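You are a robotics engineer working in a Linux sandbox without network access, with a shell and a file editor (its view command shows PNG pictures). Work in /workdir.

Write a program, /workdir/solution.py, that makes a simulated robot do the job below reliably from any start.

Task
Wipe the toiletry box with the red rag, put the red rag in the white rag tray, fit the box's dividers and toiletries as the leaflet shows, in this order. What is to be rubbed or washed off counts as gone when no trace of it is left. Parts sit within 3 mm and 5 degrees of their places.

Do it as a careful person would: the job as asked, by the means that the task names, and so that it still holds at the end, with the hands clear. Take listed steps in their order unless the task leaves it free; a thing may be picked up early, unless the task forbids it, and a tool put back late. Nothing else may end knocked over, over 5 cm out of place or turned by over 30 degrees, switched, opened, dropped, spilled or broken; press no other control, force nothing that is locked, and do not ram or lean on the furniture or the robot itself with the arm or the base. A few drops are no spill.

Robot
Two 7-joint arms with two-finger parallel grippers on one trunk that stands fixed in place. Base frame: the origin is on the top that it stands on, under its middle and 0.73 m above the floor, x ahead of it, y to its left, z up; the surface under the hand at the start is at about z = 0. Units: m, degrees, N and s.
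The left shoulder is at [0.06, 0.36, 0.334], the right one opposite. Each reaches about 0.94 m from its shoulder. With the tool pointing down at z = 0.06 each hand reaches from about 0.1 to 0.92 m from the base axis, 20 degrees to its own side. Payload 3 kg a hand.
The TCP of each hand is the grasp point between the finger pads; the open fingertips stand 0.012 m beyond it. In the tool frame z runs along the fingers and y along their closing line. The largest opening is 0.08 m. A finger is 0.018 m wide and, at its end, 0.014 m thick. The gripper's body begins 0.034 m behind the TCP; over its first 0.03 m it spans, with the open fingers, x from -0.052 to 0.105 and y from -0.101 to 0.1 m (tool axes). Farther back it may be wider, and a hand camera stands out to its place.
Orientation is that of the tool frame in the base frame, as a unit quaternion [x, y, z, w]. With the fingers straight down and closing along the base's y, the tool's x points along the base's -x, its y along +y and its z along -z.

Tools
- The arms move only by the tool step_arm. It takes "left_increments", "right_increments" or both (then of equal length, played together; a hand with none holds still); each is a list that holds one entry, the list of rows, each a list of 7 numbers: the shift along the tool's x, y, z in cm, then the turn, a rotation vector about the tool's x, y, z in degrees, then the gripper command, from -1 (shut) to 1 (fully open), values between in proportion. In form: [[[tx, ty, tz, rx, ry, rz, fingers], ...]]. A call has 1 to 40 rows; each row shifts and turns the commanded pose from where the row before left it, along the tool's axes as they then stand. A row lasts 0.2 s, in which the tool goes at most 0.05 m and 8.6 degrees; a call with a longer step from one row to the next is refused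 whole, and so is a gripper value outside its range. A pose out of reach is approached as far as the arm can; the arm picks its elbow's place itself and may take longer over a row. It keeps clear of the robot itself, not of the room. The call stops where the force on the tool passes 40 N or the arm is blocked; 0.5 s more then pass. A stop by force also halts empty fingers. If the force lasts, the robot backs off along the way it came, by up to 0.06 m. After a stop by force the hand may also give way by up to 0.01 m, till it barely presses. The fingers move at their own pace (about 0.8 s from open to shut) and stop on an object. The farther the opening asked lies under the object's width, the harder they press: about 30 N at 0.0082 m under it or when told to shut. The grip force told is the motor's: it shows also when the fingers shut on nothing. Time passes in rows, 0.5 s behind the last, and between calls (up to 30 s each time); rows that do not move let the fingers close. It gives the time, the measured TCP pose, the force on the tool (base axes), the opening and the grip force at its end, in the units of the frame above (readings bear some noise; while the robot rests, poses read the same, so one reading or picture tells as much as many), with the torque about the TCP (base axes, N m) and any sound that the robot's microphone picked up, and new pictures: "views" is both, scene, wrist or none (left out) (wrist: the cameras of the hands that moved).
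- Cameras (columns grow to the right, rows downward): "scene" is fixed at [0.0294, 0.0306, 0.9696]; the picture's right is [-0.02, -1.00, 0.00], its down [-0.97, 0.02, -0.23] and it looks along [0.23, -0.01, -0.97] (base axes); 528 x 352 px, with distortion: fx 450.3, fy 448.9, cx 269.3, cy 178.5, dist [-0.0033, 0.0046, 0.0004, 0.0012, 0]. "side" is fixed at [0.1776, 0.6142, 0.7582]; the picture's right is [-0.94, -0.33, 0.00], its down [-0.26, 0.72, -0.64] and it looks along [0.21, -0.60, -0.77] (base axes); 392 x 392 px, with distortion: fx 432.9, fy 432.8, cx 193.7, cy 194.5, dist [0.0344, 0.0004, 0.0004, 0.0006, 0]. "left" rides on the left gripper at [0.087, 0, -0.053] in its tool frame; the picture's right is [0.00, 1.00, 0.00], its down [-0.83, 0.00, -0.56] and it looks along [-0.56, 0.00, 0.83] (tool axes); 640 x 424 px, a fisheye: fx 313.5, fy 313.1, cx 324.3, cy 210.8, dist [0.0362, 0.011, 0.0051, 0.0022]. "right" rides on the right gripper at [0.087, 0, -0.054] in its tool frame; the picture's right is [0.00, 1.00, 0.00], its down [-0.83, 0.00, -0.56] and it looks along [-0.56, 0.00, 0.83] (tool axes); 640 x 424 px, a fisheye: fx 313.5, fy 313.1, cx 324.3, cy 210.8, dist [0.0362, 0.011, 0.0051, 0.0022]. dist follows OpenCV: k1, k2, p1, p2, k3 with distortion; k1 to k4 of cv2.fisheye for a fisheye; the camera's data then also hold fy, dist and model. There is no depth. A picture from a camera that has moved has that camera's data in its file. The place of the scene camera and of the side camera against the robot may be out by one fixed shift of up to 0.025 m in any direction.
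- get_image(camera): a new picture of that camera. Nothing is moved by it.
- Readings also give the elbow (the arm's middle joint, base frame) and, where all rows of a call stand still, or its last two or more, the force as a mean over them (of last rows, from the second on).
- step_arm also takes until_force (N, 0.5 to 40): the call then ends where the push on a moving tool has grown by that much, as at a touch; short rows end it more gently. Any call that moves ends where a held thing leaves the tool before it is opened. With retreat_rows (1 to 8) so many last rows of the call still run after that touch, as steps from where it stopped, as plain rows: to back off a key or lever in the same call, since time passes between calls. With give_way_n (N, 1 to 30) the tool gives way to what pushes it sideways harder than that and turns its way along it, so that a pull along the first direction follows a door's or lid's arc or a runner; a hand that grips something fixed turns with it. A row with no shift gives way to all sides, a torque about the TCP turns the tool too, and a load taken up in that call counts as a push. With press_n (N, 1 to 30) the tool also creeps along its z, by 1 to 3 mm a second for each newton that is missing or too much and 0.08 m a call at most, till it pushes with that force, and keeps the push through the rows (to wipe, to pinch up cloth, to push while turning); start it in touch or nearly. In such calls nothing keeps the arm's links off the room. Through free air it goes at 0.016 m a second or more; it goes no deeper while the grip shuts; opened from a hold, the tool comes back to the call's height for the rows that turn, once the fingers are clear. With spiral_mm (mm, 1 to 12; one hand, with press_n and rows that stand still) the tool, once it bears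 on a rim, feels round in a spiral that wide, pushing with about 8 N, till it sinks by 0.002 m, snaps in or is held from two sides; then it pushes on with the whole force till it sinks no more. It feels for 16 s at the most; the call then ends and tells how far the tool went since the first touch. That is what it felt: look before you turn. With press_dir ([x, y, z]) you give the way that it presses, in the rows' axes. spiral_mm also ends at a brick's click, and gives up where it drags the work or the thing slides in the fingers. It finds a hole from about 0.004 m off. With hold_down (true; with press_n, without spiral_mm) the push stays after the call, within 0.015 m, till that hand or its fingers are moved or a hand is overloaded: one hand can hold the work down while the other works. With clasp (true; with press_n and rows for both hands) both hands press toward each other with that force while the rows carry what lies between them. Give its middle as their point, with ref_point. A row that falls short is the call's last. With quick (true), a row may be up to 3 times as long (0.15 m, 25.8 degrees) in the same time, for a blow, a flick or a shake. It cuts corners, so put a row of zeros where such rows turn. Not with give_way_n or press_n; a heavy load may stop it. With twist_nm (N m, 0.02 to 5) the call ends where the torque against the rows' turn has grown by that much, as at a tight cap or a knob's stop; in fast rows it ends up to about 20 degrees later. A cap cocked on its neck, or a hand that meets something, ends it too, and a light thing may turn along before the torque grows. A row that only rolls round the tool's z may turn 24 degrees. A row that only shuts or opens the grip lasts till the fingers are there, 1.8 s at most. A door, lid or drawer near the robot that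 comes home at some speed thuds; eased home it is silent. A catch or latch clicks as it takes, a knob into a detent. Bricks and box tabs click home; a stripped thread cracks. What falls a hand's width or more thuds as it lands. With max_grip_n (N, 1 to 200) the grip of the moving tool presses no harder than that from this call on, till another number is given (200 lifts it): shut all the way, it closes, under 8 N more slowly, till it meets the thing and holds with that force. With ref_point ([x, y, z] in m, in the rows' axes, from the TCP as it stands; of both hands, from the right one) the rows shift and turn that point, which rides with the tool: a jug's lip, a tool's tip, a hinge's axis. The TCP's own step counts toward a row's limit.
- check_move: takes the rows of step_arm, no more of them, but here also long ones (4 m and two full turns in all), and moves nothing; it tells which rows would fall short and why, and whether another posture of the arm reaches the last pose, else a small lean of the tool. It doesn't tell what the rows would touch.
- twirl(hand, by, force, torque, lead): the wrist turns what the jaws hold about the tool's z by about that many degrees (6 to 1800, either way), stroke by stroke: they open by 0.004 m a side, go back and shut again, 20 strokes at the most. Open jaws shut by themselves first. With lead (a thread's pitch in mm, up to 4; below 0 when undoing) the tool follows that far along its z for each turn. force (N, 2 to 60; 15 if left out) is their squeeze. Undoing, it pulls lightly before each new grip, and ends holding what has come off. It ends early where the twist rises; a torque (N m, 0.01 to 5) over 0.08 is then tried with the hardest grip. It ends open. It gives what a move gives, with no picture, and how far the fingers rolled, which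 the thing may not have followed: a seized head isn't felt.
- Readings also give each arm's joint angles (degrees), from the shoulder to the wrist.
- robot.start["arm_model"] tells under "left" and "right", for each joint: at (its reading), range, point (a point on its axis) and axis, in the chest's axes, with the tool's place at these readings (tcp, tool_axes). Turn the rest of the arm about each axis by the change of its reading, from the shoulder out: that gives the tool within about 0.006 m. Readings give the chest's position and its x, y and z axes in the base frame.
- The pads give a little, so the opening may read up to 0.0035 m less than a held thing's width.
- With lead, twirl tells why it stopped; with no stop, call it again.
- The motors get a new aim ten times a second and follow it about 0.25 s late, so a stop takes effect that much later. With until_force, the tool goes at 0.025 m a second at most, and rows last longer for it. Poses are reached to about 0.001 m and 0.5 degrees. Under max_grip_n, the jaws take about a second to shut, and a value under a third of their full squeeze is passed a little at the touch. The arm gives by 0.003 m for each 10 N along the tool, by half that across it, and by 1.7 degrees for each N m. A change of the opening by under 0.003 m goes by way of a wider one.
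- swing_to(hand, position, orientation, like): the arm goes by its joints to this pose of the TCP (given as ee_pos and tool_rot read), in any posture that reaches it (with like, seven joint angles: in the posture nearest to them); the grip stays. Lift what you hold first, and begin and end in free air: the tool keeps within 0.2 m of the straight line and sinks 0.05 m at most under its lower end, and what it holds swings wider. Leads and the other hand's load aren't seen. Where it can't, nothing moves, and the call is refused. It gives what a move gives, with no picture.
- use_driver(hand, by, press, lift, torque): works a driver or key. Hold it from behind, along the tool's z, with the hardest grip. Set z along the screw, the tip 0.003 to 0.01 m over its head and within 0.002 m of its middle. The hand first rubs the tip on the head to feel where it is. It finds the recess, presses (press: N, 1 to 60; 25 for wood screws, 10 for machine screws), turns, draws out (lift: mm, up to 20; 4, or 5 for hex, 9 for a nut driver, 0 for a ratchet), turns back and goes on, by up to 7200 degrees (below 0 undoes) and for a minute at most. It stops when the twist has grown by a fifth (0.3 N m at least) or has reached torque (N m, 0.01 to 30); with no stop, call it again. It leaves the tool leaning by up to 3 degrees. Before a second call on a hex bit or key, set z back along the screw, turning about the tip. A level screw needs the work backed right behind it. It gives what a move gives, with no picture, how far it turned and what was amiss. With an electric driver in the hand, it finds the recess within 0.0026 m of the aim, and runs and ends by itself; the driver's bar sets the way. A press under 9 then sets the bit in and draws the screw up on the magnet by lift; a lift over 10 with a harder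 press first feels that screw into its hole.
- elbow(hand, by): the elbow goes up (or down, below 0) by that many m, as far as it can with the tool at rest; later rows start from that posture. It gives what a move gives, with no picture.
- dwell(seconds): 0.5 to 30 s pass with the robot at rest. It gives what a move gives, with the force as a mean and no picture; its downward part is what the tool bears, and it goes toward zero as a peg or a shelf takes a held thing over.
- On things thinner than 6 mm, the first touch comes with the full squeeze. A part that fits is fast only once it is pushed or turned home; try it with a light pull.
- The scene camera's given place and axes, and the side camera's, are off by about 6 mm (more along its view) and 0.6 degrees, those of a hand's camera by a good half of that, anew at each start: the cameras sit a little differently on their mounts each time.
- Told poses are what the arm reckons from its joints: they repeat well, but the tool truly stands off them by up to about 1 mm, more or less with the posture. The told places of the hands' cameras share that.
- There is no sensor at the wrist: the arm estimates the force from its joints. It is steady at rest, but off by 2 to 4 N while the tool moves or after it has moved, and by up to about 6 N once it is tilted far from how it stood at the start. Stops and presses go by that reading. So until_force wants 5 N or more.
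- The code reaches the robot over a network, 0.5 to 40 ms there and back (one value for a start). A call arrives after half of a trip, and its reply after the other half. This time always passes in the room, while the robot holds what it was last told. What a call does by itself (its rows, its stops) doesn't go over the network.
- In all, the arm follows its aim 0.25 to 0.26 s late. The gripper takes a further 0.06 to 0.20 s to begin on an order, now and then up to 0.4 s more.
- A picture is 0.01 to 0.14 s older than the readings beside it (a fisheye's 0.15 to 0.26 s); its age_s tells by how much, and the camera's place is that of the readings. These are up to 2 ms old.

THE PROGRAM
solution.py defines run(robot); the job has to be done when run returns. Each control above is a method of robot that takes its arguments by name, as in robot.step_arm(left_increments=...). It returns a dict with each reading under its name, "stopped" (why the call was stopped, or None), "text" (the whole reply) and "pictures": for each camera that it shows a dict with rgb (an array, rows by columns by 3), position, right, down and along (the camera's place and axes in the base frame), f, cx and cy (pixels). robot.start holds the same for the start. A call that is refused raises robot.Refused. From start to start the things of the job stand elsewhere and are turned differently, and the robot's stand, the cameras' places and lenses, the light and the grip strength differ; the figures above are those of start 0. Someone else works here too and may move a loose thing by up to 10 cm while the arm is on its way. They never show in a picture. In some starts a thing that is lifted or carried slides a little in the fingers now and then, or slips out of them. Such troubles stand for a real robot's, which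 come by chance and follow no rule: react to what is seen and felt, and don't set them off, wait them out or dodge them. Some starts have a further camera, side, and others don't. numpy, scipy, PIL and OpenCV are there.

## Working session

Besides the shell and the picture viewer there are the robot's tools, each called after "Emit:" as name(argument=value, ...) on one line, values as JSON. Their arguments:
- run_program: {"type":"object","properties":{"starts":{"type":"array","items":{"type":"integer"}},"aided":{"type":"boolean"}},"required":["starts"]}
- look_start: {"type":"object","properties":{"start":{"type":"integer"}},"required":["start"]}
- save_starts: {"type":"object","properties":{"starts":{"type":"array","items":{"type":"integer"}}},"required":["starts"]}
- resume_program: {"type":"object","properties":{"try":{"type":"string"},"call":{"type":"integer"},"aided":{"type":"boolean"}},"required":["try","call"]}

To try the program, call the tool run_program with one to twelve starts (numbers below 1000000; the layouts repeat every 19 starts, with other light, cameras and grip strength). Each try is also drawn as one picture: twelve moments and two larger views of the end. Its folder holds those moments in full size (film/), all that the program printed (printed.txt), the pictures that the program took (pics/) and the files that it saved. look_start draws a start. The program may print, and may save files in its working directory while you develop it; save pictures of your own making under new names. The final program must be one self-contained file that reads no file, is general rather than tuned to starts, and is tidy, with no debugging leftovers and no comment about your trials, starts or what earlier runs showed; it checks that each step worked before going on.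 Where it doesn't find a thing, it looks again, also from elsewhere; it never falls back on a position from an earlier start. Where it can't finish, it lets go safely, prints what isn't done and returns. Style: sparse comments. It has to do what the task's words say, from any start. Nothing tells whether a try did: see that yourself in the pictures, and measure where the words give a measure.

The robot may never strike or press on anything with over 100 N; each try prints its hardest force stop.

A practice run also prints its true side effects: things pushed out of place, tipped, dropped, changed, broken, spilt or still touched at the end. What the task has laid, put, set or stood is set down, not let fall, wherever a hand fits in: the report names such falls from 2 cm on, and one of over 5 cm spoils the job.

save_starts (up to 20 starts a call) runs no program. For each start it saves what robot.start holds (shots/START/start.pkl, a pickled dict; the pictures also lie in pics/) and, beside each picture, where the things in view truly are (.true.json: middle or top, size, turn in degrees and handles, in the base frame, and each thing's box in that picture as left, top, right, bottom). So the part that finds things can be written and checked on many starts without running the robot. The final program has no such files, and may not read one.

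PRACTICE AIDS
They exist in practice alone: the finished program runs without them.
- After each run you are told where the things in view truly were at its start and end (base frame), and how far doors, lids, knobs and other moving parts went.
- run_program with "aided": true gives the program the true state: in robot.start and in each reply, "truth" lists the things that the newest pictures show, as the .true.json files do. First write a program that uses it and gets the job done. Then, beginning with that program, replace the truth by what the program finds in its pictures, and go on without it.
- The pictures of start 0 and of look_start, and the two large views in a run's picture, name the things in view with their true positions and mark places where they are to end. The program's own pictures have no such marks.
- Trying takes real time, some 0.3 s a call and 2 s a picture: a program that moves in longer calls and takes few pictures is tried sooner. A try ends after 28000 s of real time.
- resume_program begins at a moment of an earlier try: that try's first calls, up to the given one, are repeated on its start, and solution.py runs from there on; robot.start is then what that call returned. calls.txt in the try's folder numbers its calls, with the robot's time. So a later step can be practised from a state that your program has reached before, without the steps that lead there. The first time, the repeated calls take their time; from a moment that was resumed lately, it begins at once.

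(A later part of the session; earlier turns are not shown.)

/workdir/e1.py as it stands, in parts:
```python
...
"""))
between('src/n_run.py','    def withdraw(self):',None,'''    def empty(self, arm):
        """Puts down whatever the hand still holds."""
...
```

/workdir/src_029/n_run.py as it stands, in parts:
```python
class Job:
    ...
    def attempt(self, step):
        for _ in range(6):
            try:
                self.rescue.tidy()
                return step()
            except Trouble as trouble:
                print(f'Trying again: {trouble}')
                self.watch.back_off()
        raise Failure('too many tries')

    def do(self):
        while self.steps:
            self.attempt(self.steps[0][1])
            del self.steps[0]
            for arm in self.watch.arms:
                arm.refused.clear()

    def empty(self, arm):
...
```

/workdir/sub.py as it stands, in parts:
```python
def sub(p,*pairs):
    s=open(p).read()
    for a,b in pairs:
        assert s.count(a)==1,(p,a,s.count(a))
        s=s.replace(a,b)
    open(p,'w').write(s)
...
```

```bash
cd /workdir; for s in 6 25 44; do echo == $s; sed -n '/===== toner/,$p' runs/031_start$s/trace.txt | grep -E "check|grasp|PRINT|inspect" | cut -c1-200; done; grep -E "inspect|=====" runs/031_start44/trace.txt
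```

```text
== 6
   check left [  0.22  -0.3    0.21 -14.23  34.     0.  ] [  0.18  -0.29   0.12 -14.78  10.    -0.  ] left hand would fall short: row 8 (row 8: the arm would meet the robot's body; short by 0.048 m an
   check left [  0.22  -0.3    0.21 -14.23  34.     0.  ] [  0.18  -0.29   0.12 -14.78  10.    -0.  ] left hand would fall short: row 8 (row 8: the arm would meet the robot's body; short by 0.048 m an
   check left [  0.22  -0.3    0.21 -14.23  34.     0.  ] [  0.18  -0.29   0.12 -14.78  10.    -0.  ] left hand would fall short: row 8 (row 8: the arm would meet the robot's body; short by 0.048 m an
   check left [  0.22  -0.3    0.21 -14.23  34.     0.  ] [  0.18  -0.29   0.12 -14.78  10.    -0.  ] left hand would fall short: row 12 (row 12: the arm would meet the robot's body; short by 0.045 m 
   check left [  0.22  -0.3    0.21 -14.23  34.     0.  ] [  0.18  -0.29   0.12 -14.78  10.    -0.  ] left hand would fall short: row 12 (row 12: the arm would meet the robot's body; short by 0.045 m 
   check left [  0.22  -0.3    0.21 -14.23  34.     0.  ] [  0.18  -0.29   0.12 -14.78  10.    -0.  ] left hand would fall short: row 12 (row 12: the arm would meet the robot's body; short by 0.047 m 
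   check left [  0.22  -0.3    0.21 -14.23  34.     0.  ] [  0.18  -0.29   0.12 -14.78  10.    -0.  ] left hand would fall short: row 13 (row 13: the arm would meet the robot's body; short by 0.045 m 
   check left [  0.22  -0.3    0.21 -14.23  34.     0.  ] [  0.18  -0.29   0.12 -14.78  10.    -0.  ] left hand would fall short: row 13 (row 13: the arm would meet the robot's body; short by 0.045 m 
   check left [  0.22  -0.3    0.21 -14.23  34.     0.  ] [  0.18  -0.29   0.12 -14.78  10.    -0.  ] left hand would fall short: row 13 (row 13: the arm would meet the robot's body; short by 0.045 m 
   check left [  0.22  -0.3    0.21 -14.23  34.     0.  ] [   0.18   -0.29    0.12 -158.78    0.      0.  ] left hand would fall short: row 5, 6, 7, 8, 9, 10, 11, 12 (row 5: the arm would meet the oth
   check left [  0.22  -0.3    0.21 -14.23  34.     0.  ] [   0.18   -0.29    0.12 -158.78    0.      0.  ] left hand would fall short: row 5, 6, 7, 8, 9, 10, 11, 12 (row 5: the arm would meet the oth
   check left [  0.22  -0.3    0.21 -14.23  34.     0.  ] [   0.18   -0.29    0.12 -158.78    0.      0.  ] left hand would fall short: row 5, 6, 7, 8, 9, 10, 11, 12 (row 5: the arm would meet the oth
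   check left [  0.22  -0.3    0.21 -14.23  34.     0.  ] [   0.18   -0.29    0.12 -158.78    0.      0.  ] left hand would fall short: row 11, 12, 13 (row 11: the arm would meet the other arm; short 
   check left [  0.22  -0.3    0.21 -14.23  34.     0.  ] [   0.18   -0.29    0.12 -158.78    0.      0.  ] left hand would fall short: row 11, 12, 13 (row 11: the arm would meet the other arm; short 
   check left [  0.22  -0.3    0.21 -14.23  34.     0.  ] [   0.18   -0.29    0.12 -158.78    0.      0.  ] left hand would fall short: row 11, 12, 13 (row 11: the arm would meet the other arm; short 
   check left [  0.22  -0.3    0.21 -14.23  34.     0.  ] [   0.18   -0.29    0.12 -158.78    0.      0.  ] left hand would fall short: row 15, 16, 17 (row 15: the arm would meet the other arm; short 
   check left [  0.22  -0.3    0.21 -14.23  34.     0.  ] [   0.18   -0.29    0.12 -158.78    0.      0.  ] left hand would fall short: row 15, 16, 17 (row 15: the arm would meet the other arm; short 
   check left [  0.22  -0.3    0.21 -14.23  34.     0.  ] [   0.18   -0.29    0.12 -158.78    0.      0.  ] left hand would fall short: row 15, 16, 17 (row 15: the arm would meet the other arm; short 
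   check right [ 0.19 -0.25  0.21 72.22 34.    0.  ] [ 0.18 -0.29  0.12 93.11 58.   -0.  ] right hand would fall short: row 5 (row 5: the arm would meet the robot's body; short by 0.048 m and 0.0 degr
   check right [ 0.19 -0.25  0.21 72.22 34.    0.  ] [ 0.18 -0.29  0.12 93.11 58.   -0.  ] right hand would fall short: row 5 (row 5: the arm would meet the robot's body; short by 0.048 m and 0.0 degr
   check right [ 0.19 -0.25  0.21 72.22 34.    0.  ] [ 0.18 -0.29  0.12 93.11 58.   -0.  ] right hand would fall short: row 5 (row 5: the arm would meet the robot's body; short by 0.048 m and 0.0 degr
   check right [ 0.19 -0.25  0.21 72.22 34.    0.  ] [ 0.18 -0.29  0.12 93.11 58.   -0.  ] right hand would fall short: row 9 (row 9: the arm would meet the robot's body; short by 0.048 m and 0.0 degr
   check right [ 0.19 -0.25  0.21 72.22 34.    0.  ] [ 0.18 -0.29  0.12 93.11 58.   -0.  ] right hand would fall short: row 9 (row 9: the arm would meet the robot's body; short by 0.048 m and 0.0 degr
   check right [ 0.19 -0.25  0.21 72.22 34.    0.  ] [ 0.18 -0.29  0.12 93.11 58.   -0.  ] right hand would fall short: row 9 (row 9: the arm would meet the robot's body; short by 0.048 m and 0.0 degr
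   check right [ 0.19 -0.25  0.21 72.22 34.    0.  ] [ 0.18 -0.29  0.12 93.11 58.   -0.  ] right hand would fall short: row 11 (row 11: the arm would meet the robot's body; short by 0.048 m and 0.0 de
   check right [ 0.19 -0.25  0.21 72.22 34.    0.  ] [ 0.18 -0.29  0.12 93.11 58.   -0.  ] right hand would fall short: row 11 (row 11: the arm would meet the robot's body; short by 0.048 m and 0.0 de
   check right [ 0.19 -0.25  0.21 72.22 34.    0.  ] [ 0.18 -0.29  0.12 93.11 58.   -0.  ] right hand would fall short: row 11 (row 11: the arm would meet the robot's body; short by 0.048 m and 0.0 de
   check right [ 0.19 -0.25  0.21 72.22 34.    0.  ] [ 0.18 -0.29  0.12 93.11 72.    0.  ] right hand would fall short: row 5 (row 5: the arm would meet the robot's body; short by 0.047 m and 0.0 degr
   check right [ 0.19 -0.25  0.21 72.22 34.    0.  ] [ 0.18 -0.29  0.12 93.11 72.    0.  ] right hand would fall short: row 5 (row 5: the arm would meet the robot's body; short by 0.047 m and 0.0 degr
   check right [ 0.19 -0.25  0.21 72.22 34.    0.  ] [ 0.18 -0.29  0.12 93.11 72.    0.  ] right hand would fall short: row 5 (row 5: the arm would meet the robot's body; short by 0.047 m and 0.0 degr
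   check right [ 0.19 -0.25  0.21 72.22 34.    0.  ] [ 0.18 -0.29  0.12 93.11 72.    0.  ] right hand would fall short: row 9 (row 9: the arm would meet the robot's body; short by 0.047 m and 0.0 degr
   check right [ 0.19 -0.25  0.21 72.22 34.    0.  ] [ 0.18 -0.29  0.12 93.11 72.    0.  ] right hand would fall short: row 9 (row 9: the arm would meet the robot's body; short by 0.047 m and 0.0 degr
   check right [ 0.19 -0.25  0.21 72.22 34.    0.  ] [ 0.18 -0.29  0.12 93.11 72.    0.  ] right hand would fall short: row 9 (row 9: the arm would meet the robot's body; short by 0.047 m and 0.0 degr
   check right [ 0.19 -0.25  0.21 72.22 34.    0.  ] [ 0.18 -0.29  0.12 93.11 72.    0.  ] right hand would fall short: row 11 (row 11: the arm would meet the robot's body; short by 0.047 m and 0.0 de
   check right [ 0.19 -0.25  0.21 72.22 34.    0.  ] [ 0.18 -0.29  0.12 93.11 72.    0.  ] right hand would fall short: row 11 (row 11: the arm would meet the robot's body; short by 0.047 m and 0.0 de
   check right [ 0.19 -0.25  0.21 72.22 34.    0.  ] [ 0.18 -0.29  0.12 93.11 72.    0.  ] right hand would fall short: row 11 (row 11: the arm would meet the robot's body; short by 0.047 m and 0.0 de
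   check left [  0.22  -0.3    0.21 -14.89  34.     0.  ] [  0.18  -0.29   0.12 -15.11  20.    -0.  ] left hand would fall short: row 8 (row 8: the arm would meet the robot's body; short by 0.044 m an
   check left [  0.22  -0.3    0.21 -14.89  34.     0.  ] [  0.18  -0.29   0.12 -15.11  20.    -0.  ] left hand would fall short: row 8 (row 8: the arm would meet the robot's body; short by 0.045 m an
   check left [  0.22  -0.3    0.21 -14.89  34.     0.  ] [  0.18  -0.29   0.12 -15.11  20.    -0.  ] left hand would fall short: row 8 (row 8: the arm would meet the robot's body; short by 0.045 m an
   check left [  0.22  -0.3    0.21 -14.89  34.     0.  ] [  0.18  -0.29   0.12 -15.11  20.    -0.  ] left hand would fall short: row 12 (row 12: the arm would meet the robot's body; short by 0.044 m 
   check left [  0.22  -0.3    0.21 -14.89  34.     0.  ] [  0.18  -0.29   0.12 -15.11  20.    -0.  ] left hand would fall short: row 12 (row 12: the arm would meet the robot's body; short by 0.044 m 
   check left [  0.22  -0.3    0.21 -14.89  34.     0.  ] [  0.18  -0.29   0.12 -15.11  20.    -0.  ] left hand would fall short: row 12 (row 12: the arm would meet the robot's body; short by 0.045 m 
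   check left [  0.22  -0.3    0.21 -14.89  34.     0.  ] [  0.18  -0.29   0.12 -15.11  20.    -0.  ] left hand would fall short: row 13 (row 13: the arm would meet the robot's body; short by 0.045 m 
   check left [  0.22  -0.3    0.21 -14.89  34.     0.  ] [  0.18  -0.29   0.12 -15.11  20.    -0.  ] left hand would fall short: row 13 (row 13: the arm would meet the robot's body; short by 0.048 m 
   check left [  0.22  -0.3    0.21 -14.89  34.     0.  ] [  0.18  -0.29   0.12 -15.11  20.    -0.  ] left hand would fall short: row 13 (row 13: the arm would meet the robot's body; short by 0.044 m 
   check left [  0.22  -0.3    0.21 -14.89  34.     0.  ] [   0.18   -0.29    0.12 -159.11  -10.      0.  ] left hand would fall short: row 5, 6, 7, 8, 9, 10, 11, 12, 13 (row 5: the arm would meet the
   check left [  0.22  -0.3    0.21 -14.89  34.     0.  ] [   0.18   -0.29    0.12 -159.11  -10.      0.  ] left hand would fall short: row 5, 6, 7, 8, 9, 10, 11, 12, 13 (row 5: the arm would meet the
   check left [  0.22  -0.3    0.21 -14.89  34.     0.  ] [   0.18   -0.29    0.12 -159.11  -10.      0.  ] left hand would fall short: row 5, 6, 7, 8, 9, 10, 11, 12, 13 (row 5: the arm would meet the
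     grasp toner bottle left [ 181. -290.  120.] [-158.  -10.   -0.] grip [  0.   0. 120.] [ 72. -10.   0.] w 0.021
     inspect  toner bottle ->  seen off [-0.5 -0.3 -0. ] e0.29 true off [-0.61 -0.22] yaw -2.0
== 25
   check left [  0.22  -0.3    0.21 -14.9   34.     0.  ] [  0.18  -0.29   0.12 -14.73  10.    -0.  ] left hand would fall short: row 8 (row 8: the arm would meet the robot's body; short by 0.048 m an
   check left [  0.22  -0.3    0.21 -14.9   34.     0.  ] [  0.18  -0.29   0.12 -14.73  10.    -0.  ] left hand would fall short: row 8 (row 8: the arm would meet the robot's body; short by 0.048 m an
   check left [  0.22  -0.3    0.21 -14.9   34.     0.  ] [  0.18  -0.29   0.12 -14.73  10.    -0.  ] left hand would fall short: row 8 (row 8: the arm would meet the robot's body; short by 0.048 m an
   check left [  0.22  -0.3    0.21 -14.9   34.     0.  ] [  0.18  -0.29   0.12 -14.73  10.    -0.  ] left hand would fall short: row 12 (row 12: the arm would meet the robot's body; short by 0.044 m 
   check left [  0.22  -0.3    0.21 -14.9   34.     0.  ] [  0.18  -0.29   0.12 -14.73  10.    -0.  ] left hand would fall short: row 12 (row 12: the arm would meet the robot's body; short by 0.045 m 
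   check left [  0.22  -0.3    0.21 -14.9   34.     0.  ] [  0.18  -0.29   0.12 -14.73  10.    -0.  ] left hand would fall short: row 12 (row 12: the arm would meet the robot's body; short by 0.047 m 
   check left [  0.22  -0.3    0.21 -14.9   34.     0.  ] [  0.18  -0.29   0.12 -14.73  10.    -0.  ] left hand would fall short: row 13 (row 13: the arm would meet the robot's body; short by 0.044 m 
   check left [  0.22  -0.3    0.21 -14.9   34.     0.  ] [  0.18  -0.29   0.12 -14.73  10.    -0.  ] left hand would fall short: row 13 (row 13: the arm would meet the robot's body; short by 0.044 m 
   check left [  0.22  -0.3    0.21 -14.9   34.     0.  ] [  0.18  -0.29   0.12 -14.73  10.    -0.  ] left hand would fall short: row 13 (row 13: the arm would meet the robot's body; short by 0.044 m 
   check left [  0.22  -0.3    0.21 -14.9   34.     0.  ] [   0.18   -0.29    0.12 -149.73    0.      0.  ] left hand would fall short: row 5, 6, 7, 8, 9, 10, 11, 12 (row 5: the arm would meet the oth
   check left [  0.22  -0.3    0.21 -14.9   34.     0.  ] [   0.18   -0.29    0.12 -149.73    0.      0.  ] left hand would fall short: row 5, 6, 7, 8, 9, 10, 11, 12 (row 5: the arm would meet the oth
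   check left [  0.22  -0.3    0.21 -14.9   34.     0.  ] [   0.18   -0.29    0.12 -149.73    0.      0.  ] left hand would fall short: row 5, 6, 7, 8, 9, 10, 11, 12 (row 5: the arm would meet the oth
   check left [  0.22  -0.3    0.21 -14.9   34.     0.  ] [   0.18   -0.29    0.12 -149.73    0.      0.  ] left hand would fall short: row 11, 12, 13 (row 11: the arm would meet the other arm; short 
   check left [  0.22  -0.3    0.21 -14.9   34.     0.  ] [   0.18   -0.29    0.12 -149.73    0.      0.  ] left hand would fall short: row 11, 12, 13 (row 11: the arm would meet the other arm; short 
   check left [  0.22  -0.3    0.21 -14.9   34.     0.  ] [   0.18   -0.29    0.12 -149.73    0.      0.  ] left hand would fall short: row 11, 12, 13 (row 11: the arm would meet the other arm; short 
   check left [  0.22  -0.3    0.21 -14.9   34.     0.  ] [   0.18   -0.29    0.12 -149.73    0.      0.  ] left hand would fall short: row 15, 16, 17 (row 15: the arm would meet the other arm; short 
   check left [  0.22  -0.3    0.21 -14.9   34.     0.  ] [   0.18   -0.29    0.12 -149.73    0.      0.  ] left hand would fall short: row 15, 16, 17 (row 15: the arm would meet the other arm; short 
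   check left [  0.22  -0.3    0.21 -14.9   34.     0.  ] [   0.18   -0.29    0.12 -149.73    0.      0.  ] left hand would fall short: row 15, 16, 17 (row 15: the arm would meet the other arm; short 
   check left [  0.22  -0.3    0.21 -14.9   34.     0.  ] [   0.18   -0.29    0.12 -149.73  -10.     -0.  ] left hand would fall short: row 5, 6, 7, 8, 9, 10, 11, 12 (row 5: the arm would meet the oth
   check left [  0.22  -0.3    0.21 -14.9   34.     0.  ] [   0.18   -0.29    0.12 -149.73  -10.     -0.  ] left hand would fall short: row 5, 6, 7, 8, 9, 10, 11, 12 (row 5: the arm would meet the oth
   check left [  0.22  -0.3    0.21 -14.9   34.     0.  ] [   0.18   -0.29    0.12 -149.73  -10.     -0.  ] left hand would fall short: row 5, 6, 7, 8, 9, 10, 11, 12 (row 5: the arm would meet the oth
     grasp toner bottle left [ 182. -290.  120.] [-151.  -10.   -0.] grip [  0.   0. 120.] [ 81. -10.   0.] w 0.021
     inspect  toner bottle ->  seen off [ 0.5 -0.1 -0.3] e0.17 true off [ 0.38 -0.12] yaw 0.0
== 44
   check left [  0.22  -0.3    0.21 -14.36  34.     0.  ] [  0.18  -0.29   0.12 -15.06  10.    -0.  ] left hand would fall short: row 8 (row 8: the arm would meet the robot's body; short by 0.048 m an
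   check left [  0.22  -0.3    0.21 -14.36  34.     0.  ] [  0.18  -0.29   0.12 -15.06  10.    -0.  ] left hand would fall short: row 8 (row 8: the arm would meet the robot's body; short by 0.048 m an
   check left [  0.22  -0.3    0.21 -14.36  34.     0.  ] [  0.18  -0.29   0.12 -15.06  10.    -0.  ] left hand would fall short: row 8 (row 8: the arm would meet the robot's body; short by 0.048 m an
   check left [  0.22  -0.3    0.21 -14.36  34.     0.  ] [  0.18  -0.29   0.12 -15.06  10.    -0.  ] left hand would fall short: row 12 (row 12: the arm would meet the robot's body; short by 0.044 m 
   check left [  0.22  -0.3    0.21 -14.36  34.     0.  ] [  0.18  -0.29   0.12 -15.06  10.    -0.  ] left hand would fall short: row 12 (row 12: the arm would meet the robot's body; short by 0.045 m 
   check left [  0.22  -0.3    0.21 -14.36  34.     0.  ] [  0.18  -0.29   0.12 -15.06  10.    -0.  ] left hand would fall short: row 12 (row 12: the arm would meet the robot's body; short by 0.047 m 
   check left [  0.22  -0.3    0.21 -14.36  34.     0.  ] [  0.18  -0.29   0.12 -15.06  10.    -0.  ] left hand would fall short: row 13 (row 13: the arm would meet the robot's body; short by 0.045 m 
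   check left [  0.22  -0.3    0.21 -14.36  34.     0.  ] [  0.18  -0.29   0.12 -15.06  10.    -0.  ] left hand would fall short: row 13 (row 13: the arm would meet the robot's body; short by 0.048 m 
   check left [  0.22  -0.3    0.21 -14.36  34.     0.  ] [  0.18  -0.29   0.12 -15.06  10.    -0.  ] left hand would fall short: row 13 (row 13: the arm would meet the robot's body; short by 0.045 m 
   check left [  0.22  -0.3    0.21 -14.36  34.     0.  ] [   0.18   -0.29    0.12 -150.06  -10.      0.  ] left hand would fall short: row 5, 6, 7, 8, 9, 10, 11, 12 (row 5: the arm would meet the oth
   check left [  0.22  -0.3    0.21 -14.36  34.     0.  ] [   0.18   -0.29    0.12 -150.06  -10.      0.  ] left hand would fall short: row 5, 6, 7, 8, 9, 10, 11, 12 (row 5: the arm would meet the oth
   check left [  0.22  -0.3    0.21 -14.36  34.     0.  ] [   0.18   -0.29    0.12 -150.06  -10.      0.  ] left hand would fall short: row 5, 6, 7, 8, 9, 10, 11, 12 (row 5: the arm would meet the oth
     grasp toner bottle left [ 182. -290.  119.] [-151.  -10.    0.] grip [  0.   0. 120.] [ 81. -10.   0.] w 0.021
     inspect  toner bottle ->  seen off [ 1.3 -1.3 -0.6] e0.60 true off [ 1.48 -1.01] yaw 0.0
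     grasp toner bottle left [290.  68. 126.] [-196.  -10.    0.] grip [  0.   0. 120.] [ 81. -10.   0.] w 0.021
     inspect  toner bottle ->  seen off [-0.6  0.4  0.5] e0.23 true off [-0.72  0.77] yaw -1.0
===== balm pot
     inspect  balm pot ->  seen off [ 0.3 -0.4  0.3] e0.18 true off [ 0.47 -0.13] yaw 6.0
===== toner bottle
     inspect  toner bottle ->  seen off [ 1.3 -1.3 -0.6] e0.60 true off [ 1.48 -1.01] yaw 0.0
     inspect  toner bottle ->  seen off [-0.6  0.4  0.5] e0.23 true off [-0.72  0.77] yaw -1.0
```

```bash
cd /workdir && for s in 8 17; do echo == $s; sed -n '/LETGO/,/GAVE UP/p' runs/029_start$s/trace.txt | grep -v "confirm\|park" | cut -c1-170 | head -50; done
```

```text
== 8
LETGO second short divider
PRINT Trying again: the second short divider slipped out
t139 snap 16 look_at<view right [ 329.8 -204.5  207. ] [30. 34.  0.] w80.1 
t141 snap 17 look_at<view right [ 451.  -204.6  206.9] [30. 34.  0.] w80.1 
t143 snap 18 look_at<view right [389.6 -99.2 207.5] [30. 34.  0.] w80.1 
     locate toiletry box   -> True err [ 0.  -0.2 -0.1] yaw -0.2 tilt 0/0
     locate_fallen long divider   -> True err [-0.2 -2.  -1.1] yaw -0.1 tilt 6/0 at [ 360. -221.   29.]
     locate_fallen second short divider   -> True err [-1.1  1.2  2.5] yaw -0.2 tilt 37/53 at [ 355. -201.   29.]
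     examine second short divider  -> True 
=== stand up second short divider
t178 snap 19 look_at<look_around left [ 494.1 -194.8  236.7] [70. 34.  0.] w79.5 
t181 snap 20 look_at<look_around left [ 366.7 -183.4  237.3] [70. 34.  0.] w79.5 
t183 snap 21 look_at<look_around left [ 295.6 -199.2  237.5] [55. 34.  0.] w79.5 
     look_around second short divider ->  
t195   play left 2 {'until_force': 8} [ 272.7 -219.3   54.6] F [-2. -1.  0.] w0.0 
t196   play left 3 {'until_force': 5} [ 274.  -218.6   50.4] F [-1.7 -1.7  0.7] w0.0 
t201   play left 22 {'until_force': 14} [ 360.6 -203.9   49.8] F [-4.  -2.2  1.4] w0.0 
t212 snap 22 look_at<view right [ 414.4 -196.9  206.5] [24.6 34.   0. ] w80.1 
t216 snap 23 look_at<view right [ 501.9 -184.6  207.7] [84.6 34.   0. ] w80.1 
t218 snap 24 look_at<view right [471.8 -82.5 207.6] [54.6 34.   0. ] w80.1 
     locate toiletry box   -> True err [ 0.1 -0.4  0.5] yaw -0.2 tilt 0/0
     locate_fallen second short divider   -> True err [ 0.  -1.1  1.8] yaw -0.0 tilt 38/37 at [ 435. -188.   26.]
     examine second short divider  -> True 
     nudge second short divider     -> True 
PRINT Trying again: no room for the hand at the second short divider
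=== stand up second short divider
t251 snap 25 look_at<look_around right [ 542.9 -187.9  237.3] [114.6  34.    0. ] w80.1 
t253 snap 26 look_at<look_around right [ 413.8 -177.   236.3] [114.6  34.    0. ] w80.1 
t255 snap 27 look_at<look_around right [ 333.  -188.   237.4] [114.6  34.    0. ] w80.1 
     look_around second short divider ->  
PRINT Trying again: no room for the hand at the second short divider
GAVE UP fit the second short divider too many tries
== 17
LETGO first short divider
PRINT Trying again: the first short divider slipped out
t73 snap 10 look_at<view left [136.6 -58.5 205.4] [-66.2  34.    0. ] w79.9 
t76 snap 11 look_at<view left [ 114.2 -148.4  207.2] [-21.2  34.    0. ] w79.9 
   check left [  0.11  -0.15   0.21 -21.17  34.     0.  ] [  0.2   -0.16   0.21 -81.17  34.     0.  ] left hand would fall short: row 2, 3, 4, 5 (row 2: the arm would mee
   check left [  0.11  -0.15   0.21 -21.17  34.     0.  ] [  0.2   -0.16   0.21 -81.17  34.     0.  ] left hand would fall short: row 1, 2, 3, 4, 5 (row 1: the arm would 
   check left [  0.11  -0.15   0.21 -21.17  34.     0.  ] [  0.2   -0.16   0.21 -81.17  34.     0.  ] left hand would fall short: row 1, 2, 3, 4, 5 (row 1: the arm would 
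t80 snap 12 look_at<view left [ 201.6 -155.   207.5] [-81.2  34.    0. ] w79.9 
     locate toiletry box   -> True err [ 0.1 -0.8 -0.3] yaw -0.4 tilt 0/0
     locate_fallen long divider   -> True err [-0.  -1.9 -1.6] yaw -0.1 tilt 4/0 at [ 129. -121.   28.]
     locate_fallen first short divider   -> True err [-0.  -7.4 -5. ] yaw -0.2 tilt 36/0 at [ 129. -109.   22.]
     examine first short divider  -> True 
===== first short divider
t105 snap 13 look_at<look_around left [ 265.5 -200.5  237.3] [-81.2  34.    0. ] w79.9 
   check left [  0.27  -0.2    0.24 -81.17  34.     0.  ] [  0.16  -0.17   0.24 -36.17  34.     0.  ] left hand would fall short: row 3, 4, 5 (row 3: the arm would meet t
   check left [  0.27  -0.2    0.24 -81.17  34.     0.  ] [  0.16  -0.17   0.24 -36.17  34.     0.  ] left hand would fall short: row 3, 4, 5 (row 3: the arm would meet t
   check left [  0.27  -0.2    0.24 -81.17  34.     0.  ] [  0.16  -0.17   0.24 -36.17  34.     0.  ] left hand would fall short: row 3, 4, 5 (row 3: the arm would meet t
   check left [  0.27  -0.2    0.24 -81.17  34.     0.  ] [  0.16  -0.17   0.24 -36.17  34.     0.  ] left hand would fall short: row 6, 7, 8 (row 6: the arm would meet t
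   check left [  0.27  -0.2    0.24 -81.17  34.     0.  ] [  0.16  -0.17   0.24 -36.17  34.     0.  ] left hand would fall short: row 6, 7, 8 (row 6: the arm would meet t
   check left [  0.27  -0.2    0.24 -81.17  34.     0.  ] [  0.16  -0.17   0.24 -36.17  34.     0.  ] left hand would fall short: row 6, 7, 8 (row 6: the arm would meet t
   check left [  0.27  -0.2    0.24 -81.17  34.     0.  ] [  0.16  -0.17   0.24 -36.17  34.     0.  ] left hand would fall short: row 8, 9, 10 (row 8: the arm would meet 
   check left [  0.27  -0.2    0.24 -81.17  34.     0.  ] [  0.16  -0.17   0.24 -36.17  34.     0.  ] left hand would fall short: row 8, 9, 10 (row 8: the arm would meet 
   check left [  0.27  -0.2    0.24 -81.17  34.     0.  ] [  0.16  -0.17   0.24 -36.17  34.     0.  ] left hand would fall short: row 8, 9, 10 (row 8: the arm would meet 
   check left [  0.27  -0.2    0.24 -81.17  34.     0.  ] [  0.13  -0.17   0.25 -81.17  22.     0.  ] left hand would fall short: row 2, 3, 4, 5 (row 2: the arm would mee
   check left [  0.27  -0.2    0.24 -81.17  34.     0.  ] [  0.13  -0.17   0.25 -81.17  22.     0.  ] left hand would fall short: row 2, 3, 4, 5 (row 2: the arm would mee
   check left [  0.27  -0.2    0.24 -81.17  34.     0.  ] [  0.13  -0.17   0.25 -81.17  22.     0.  ] left hand would fall short: row 2, 3, 4, 5 (row 2: the arm would mee
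   check left [  0.27  -0.2    0.24 -81.17  34.     0.  ] [  0.13  -0.17   0.25 -81.17  22.     0.  ] left hand would fall short: row 6, 7, 8 (row 6: the arm would meet t
   check left [  0.27  -0.2    0.24 -81.17  34.     0.  ] [  0.13  -0.17   0.25 -81.17  22.     0.  ] left hand would fall short: row 6, 7, 8 (row 6: the arm would meet t
   check left [  0.27  -0.2    0.24 -81.17  34.     0.  ] [  0.13  -0.17   0.25 -81.17  22.     0.  ] left hand would fall short: row 6, 7, 8 (row 6: the arm would meet t
   check left [  0.27  -0.2    0.24 -81.17  34.     0.  ] [  0.13  -0.17   0.25 -81.17  22.     0.  ] left hand would fall short: row 7, 8, 9 (row 7: the arm would meet t
   check left [  0.27  -0.2    0.24 -81.17  34.     0.  ] [  0.13  -0.17   0.25 -81.17  22.     0.  ] left hand would fall short: row 7, 8, 9 (row 7: the arm would meet t
   check left [  0.27  -0.2    0.24 -81.17  34.     0.  ] [  0.13  -0.17   0.25 -81.17  22.     0.  ] left hand would fall short: row 7, 8, 9 (row 7: the arm would meet t
t109 snap 14 look_at<look_around left [ 170.9 -154.   237.6] [-6.2 34.   0. ] w79.9 
   check left [ 0.17 -0.15  0.24 -6.17 34.    0.  ] [ 0.09 -0.16  0.24 -6.17 34.    0.  ] left hand would fall short: row 2, 3, 4 (row 2: the arm would meet the other arm
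   check left [ 0.17 -0.15  0.24 -6.17 34.    0.  ] [ 0.09 -0.16  0.24 -6.17 34.    0.  ] left hand would fall short: row 2, 3, 4 (row 2: the arm would meet the other arm
   check left [ 0.17 -0.15  0.24 -6.17 34.    0.  ] [ 0.09 -0.16  0.24 -6.17 34.    0.  ] left hand would fall short: row 2, 3, 4 (row 2: the arm would meet the other arm
   check left [ 0.17 -0.15  0.24 -6.17 34.    0.  ] [ 0.09 -0.16  0.24 -6.17 34.    0.  ] left hand would fall short: row 7, 8, 9 (row 7: the arm would meet the other arm
   check left [ 0.17 -0.15  0.24 -6.17 34.    0.  ] [ 0.09 -0.16  0.24 -6.17 34.    0.  ] left hand would fall short: row 7, 8, 9 (row 7: the arm would meet the other arm
   check left [ 0.17 -0.15  0.24 -6.17 34.    0.  ] [ 0.09 -0.16  0.24 -6.17 34.    0.  ] left hand would fall short: row 7, 8, 9 (row 7: the arm would meet the other arm
   check left [ 0.17 -0.15  0.24 -6.17 34.    0.  ] [ 0.09 -0.16  0.24 -6.17 34.    0.  ] left hand would fall short: row 8, 9, 10 (row 8: the arm would meet the other ar
   check left [ 0.17 -0.15  0.24 -6.17 34.    0.  ] [ 0.09 -0.16  0.24 -6.17 34.    0.  ] left hand would fall short: row 8, 9, 10 (row 8: the arm would meet the other ar
   check left [ 0.17 -0.15  0.24 -6.17 34.    0.  ] [ 0.09 -0.16  0.24 -6.17 34.    0.  ] left hand would fall short: row 8, 9, 10 (row 8: the arm would meet the other ar
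t112 snap 15 look_at<look_around left [  87.4 -142.   237.5] [23.8 34.   0. ] w79.9 
     look_around first short divider ->  
PRINT Trying again: no room for the hand at the first short divider
===== first short divider
t116 snap 16 look_at<look_around left [ 296.8 -141.9  237.2] [23.8 34.   0. ] w79.9 
t118 snap 17 look_at<look_around left [ 166.8 -132.7  237.4] [23.8 34.   0. ] w79.9 
t120 snap 18 look_at<look_around left [  87.9 -142.8  238.3] [23.8 34.   0. ] w79.9 
     look_around first short divider ->  
```

```bash
cd /workdir && cat > /tmp/ed.py <<'E'
from sub import *
sub('src/n_run.py',
("""        for _ in range(6):
            try:
""","""        for tries in range(9):
            for arm in self.watch.arms if tries % 3 == 0 else []:
                arm.refused.clear()
            try:
"""),
("""            del self.steps[0]
            for arm in self.watch.arms:
                arm.refused.clear()
""","""            del self.steps[0]
"""))
E
PYTHONPATH=. python3 /tmp/ed.py; cp -r src src_032; cat src/*.py exp_dbg.py > solution.py; python3 -c "import solution"; cat src/j_wipe.py
```

```text
class Wiping:
    OPENING, PRESS, LEVEL = 0.064, 5.5, 0.023

    def __init__(self, watch, mover):
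        self.watch, self.mover, self.scene = watch, mover, watch.scene

    def best(self, arm, poses, costs, opening, skip=(), rise=0.16):
        poses = arm.unwound(poses)
        ratings = self.watch.rating(arm, poses, opening, [self.scene.rag, *skip], rise) - costs
        return poses[ratings.argmax()], ratings.max()

    def pinch_pose(self, arm):
        rag = self.scene.rag
        merits = rag.depth - 0.6 * np.linalg.norm(rag.cells - rag.position, axis=1)
        for _ in range(8):
            point = rag.cells[merits.argmax()]
            poses = np.array([pose_at(point + Z * 0.023, yaw, pitch)
                              for yaw in range(0, 360, 15) for pitch in (0, 12, 22, 32)])
            pose, rating = self.best(arm, poses, 0.15 * abs(poses[:, 4] - 12), self.OPENING)
            if rating > -500:
                break
            merits[np.linalg.norm(rag.cells - point, axis=1) < 0.013] = -1
        return pose, rating - 200 * np.linalg.norm(point - rag.position)

    def laying_pose(self, arm):
        tray = self.scene.tray
        poses = np.array([pose_at(tray.position + Z * 0.032, tray.yaw + yaw, pitch, roll) for yaw in range(0, 360, 15)
                          for pitch in (0, 15, 30) for roll in (0, -20, 20)])
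        costs = 0.1 * poses[:, 4] + 0.15 * abs(poses[:, 5]) + 0.1 * abs(wrap(poses[:, 3] - tray.yaw, 180))
        return self.best(arm, poses, costs, 0.04)

    def strokes(self, arm, skip=()):
        """The rating and the poses of a round: twice to both ends of each lane, as far as there is room."""
        box, best = self.scene.box, (-1000, None)
        # How far out, and how much the outer end of the palm is raised.
        ends = (0.062, 0), (0.056, 0), (0.06, 10), (0.06, 20), (0.05, 0), (0.05, 20), (0.043, 0), (0.043, 20)
        for side, pitch, lanes in ((1, 10, (0, -0.02, 0.02)), (-1, 0, (0, -0.02, 0.012))):
            def pose(x, y, roll=0):
                lift = 0.014 * abs(np.sin(np.radians(roll)))
                return pose_at(box.world([x, y, self.LEVEL + lift]), box.yaw - 90 * side, pitch, roll * side)

            rating = self.watch.rating(arm, arm.unwound([pose(0, 0)]), 0.004, [box, *skip], 0.14)[0]
            way = []
            for y in lanes:
                way.append(pose(0, y))
                for sign in (1, -1):
                    poses = arm.unwound([pose(sign * x, y, sign * roll) for x, roll in ends])
                    free = self.watch.rating(arm, poses, 0.004, [box, *skip], 0, 0.0025) > 0
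                    rating -= free.argmax() if free.any() else 1000
                    x, roll = sign * np.array(ends[free.argmax()])
                    way += [pose(x, y, roll), pose(0.55 * x, y, 0.55 * roll), pose(x, y, roll), pose(0, y)]
            if rating > best[0]:
                best = rating, arm.unwound(way + way[:1])
        return best

    def choose_arm(self):
        def rating(arm, skip=()):
            return min(self.pinch_pose(arm)[1], self.laying_pose(arm)[1]) + self.strokes(arm, skip)[0]

        self.mover.clear_way(lambda skip: max(rating(arm, skip) for arm in self.watch.arms) > -500, self.scene.box)
        return max(self.watch.arms, key=lambda arm: rating(arm) + 2 * arm.sign)

    def take_rag(self, arm):
        watch, rag = self.watch, self.scene.rag
        watch.find(arm, rag, self.pinch_pose(arm)[0][3])
        pose, rating = self.pinch_pose(arm)
        if rating < -500:
            raise Trouble('the rag is out of reach')
        arm.opening = self.OPENING
        watch.go(arm, at_height(pose, 0.045))
        watch.run(arm, at_height(arm.pose, 0.004), until_force=6)
        arm.opening = 0.0
        arm.rest(7, press_n=4, press_dir=arm.downward)
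        watch.run(arm, at_height(arm.pose, 0.17), step=0.02, rest=1)
        if arm.width < 0.0012:
            raise Trouble('the fingers did not get the rag')
        arm.load = rag

    def rub(self, arm):
        watch = self.watch
        rating, way = self.strokes(arm)
        if rating < -500:
            self.stow()
            raise Trouble('no room for wiping')
        watch.go(arm, at_height(way[0], 0.16))
        if watch.lower(arm, at_height(arm.pose, 0.04)) > 0.004:
            raise Trouble('the hand met something above the floor of the box')
        watch.run(arm, at_height(arm.pose, 0.014), until_force=6)
        for part in np.array_split(way, 4):
            watch.run(arm, *shifted(part, Z * (arm.position[2] - self.LEVEL)), step=0.02, press_n=self.PRESS,
                      press_dir=arm.downward)
        watch.run(arm, at_height(arm.pose, 0.17), step=0.025)

    def dust_left(self, arm):
        """The most dust in any part of the floor, as a share of what was there at first."""
        box = self.scene.box
        for turned in (90, -90, 0):
            shot = self.watch.find(arm, box, box.yaw + turned)
            if shot and shot.sees(box.world(DUSTY_FLOOR)).all():
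                before, now = (v.reshape(4, 38, 2, 38) for v in (self.scene.dust, speckle(box, shot)))
                return ((before * now).sum((1, 3)) / (before * before).sum((1, 3))).max()
        raise Trouble('the floor of the box cannot be seen')

    def wipe(self):
        watch = self.watch
        arm = watch.holder() or self.choose_arm()
        if not arm.load:
            self.take_rag(arm)
            watch.find(watch.other(arm), self.scene.box)
        # A round after the last one that shows dust takes off what is too faint to see.
        was_clean = False
        for _ in range(7):
            if was_clean and self.strokes(arm)[0] < -500:
                return
            self.rub(arm)
            clean = self.dust_left(watch.other(arm)) < 0.2
            if clean and was_clean:
                return
            was_clean = clean
        raise Failure('dust is left in the box')

    def is_stowed(self, arm):
        scene = self.scene
        shot = self.watch.find(arm, scene.tray, scene.tray.yaw + 90)
        if not (shot and scene.locate(scene.rag, [shot])):
            self.watch.search(scene.rag)
        return (abs(scene.tray.local(scene.rag.cells)[:, :2]) < [Tray.L, Tray.W]).all(1).mean() > 0.99

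    def stow(self):
        watch, scene = self.watch, self.scene
        arm = watch.holder()
        if not arm:
            arm = max(watch.arms, key=lambda a: min(self.pinch_pose(a)[1], self.laying_pose(a)[1]))
            self.take_rag(arm)
        watch.find(watch.other(arm), scene.tray)
        pose, rating = self.laying_pose(arm)
        if rating < -500:
            raise Trouble('the rag tray is out of reach')
        watch.go(arm, at_height(pose, 0.14))
        watch.lower(arm, at_height(pose, 0.03))
        arm.load = None
        arm.set_fingers(0.04)
        watch.run(arm, at_height(arm.pose, 0.15), step=0.02)
        if not self.is_stowed(arm):
            raise Trouble('the rag is not wholly in its tray')
```

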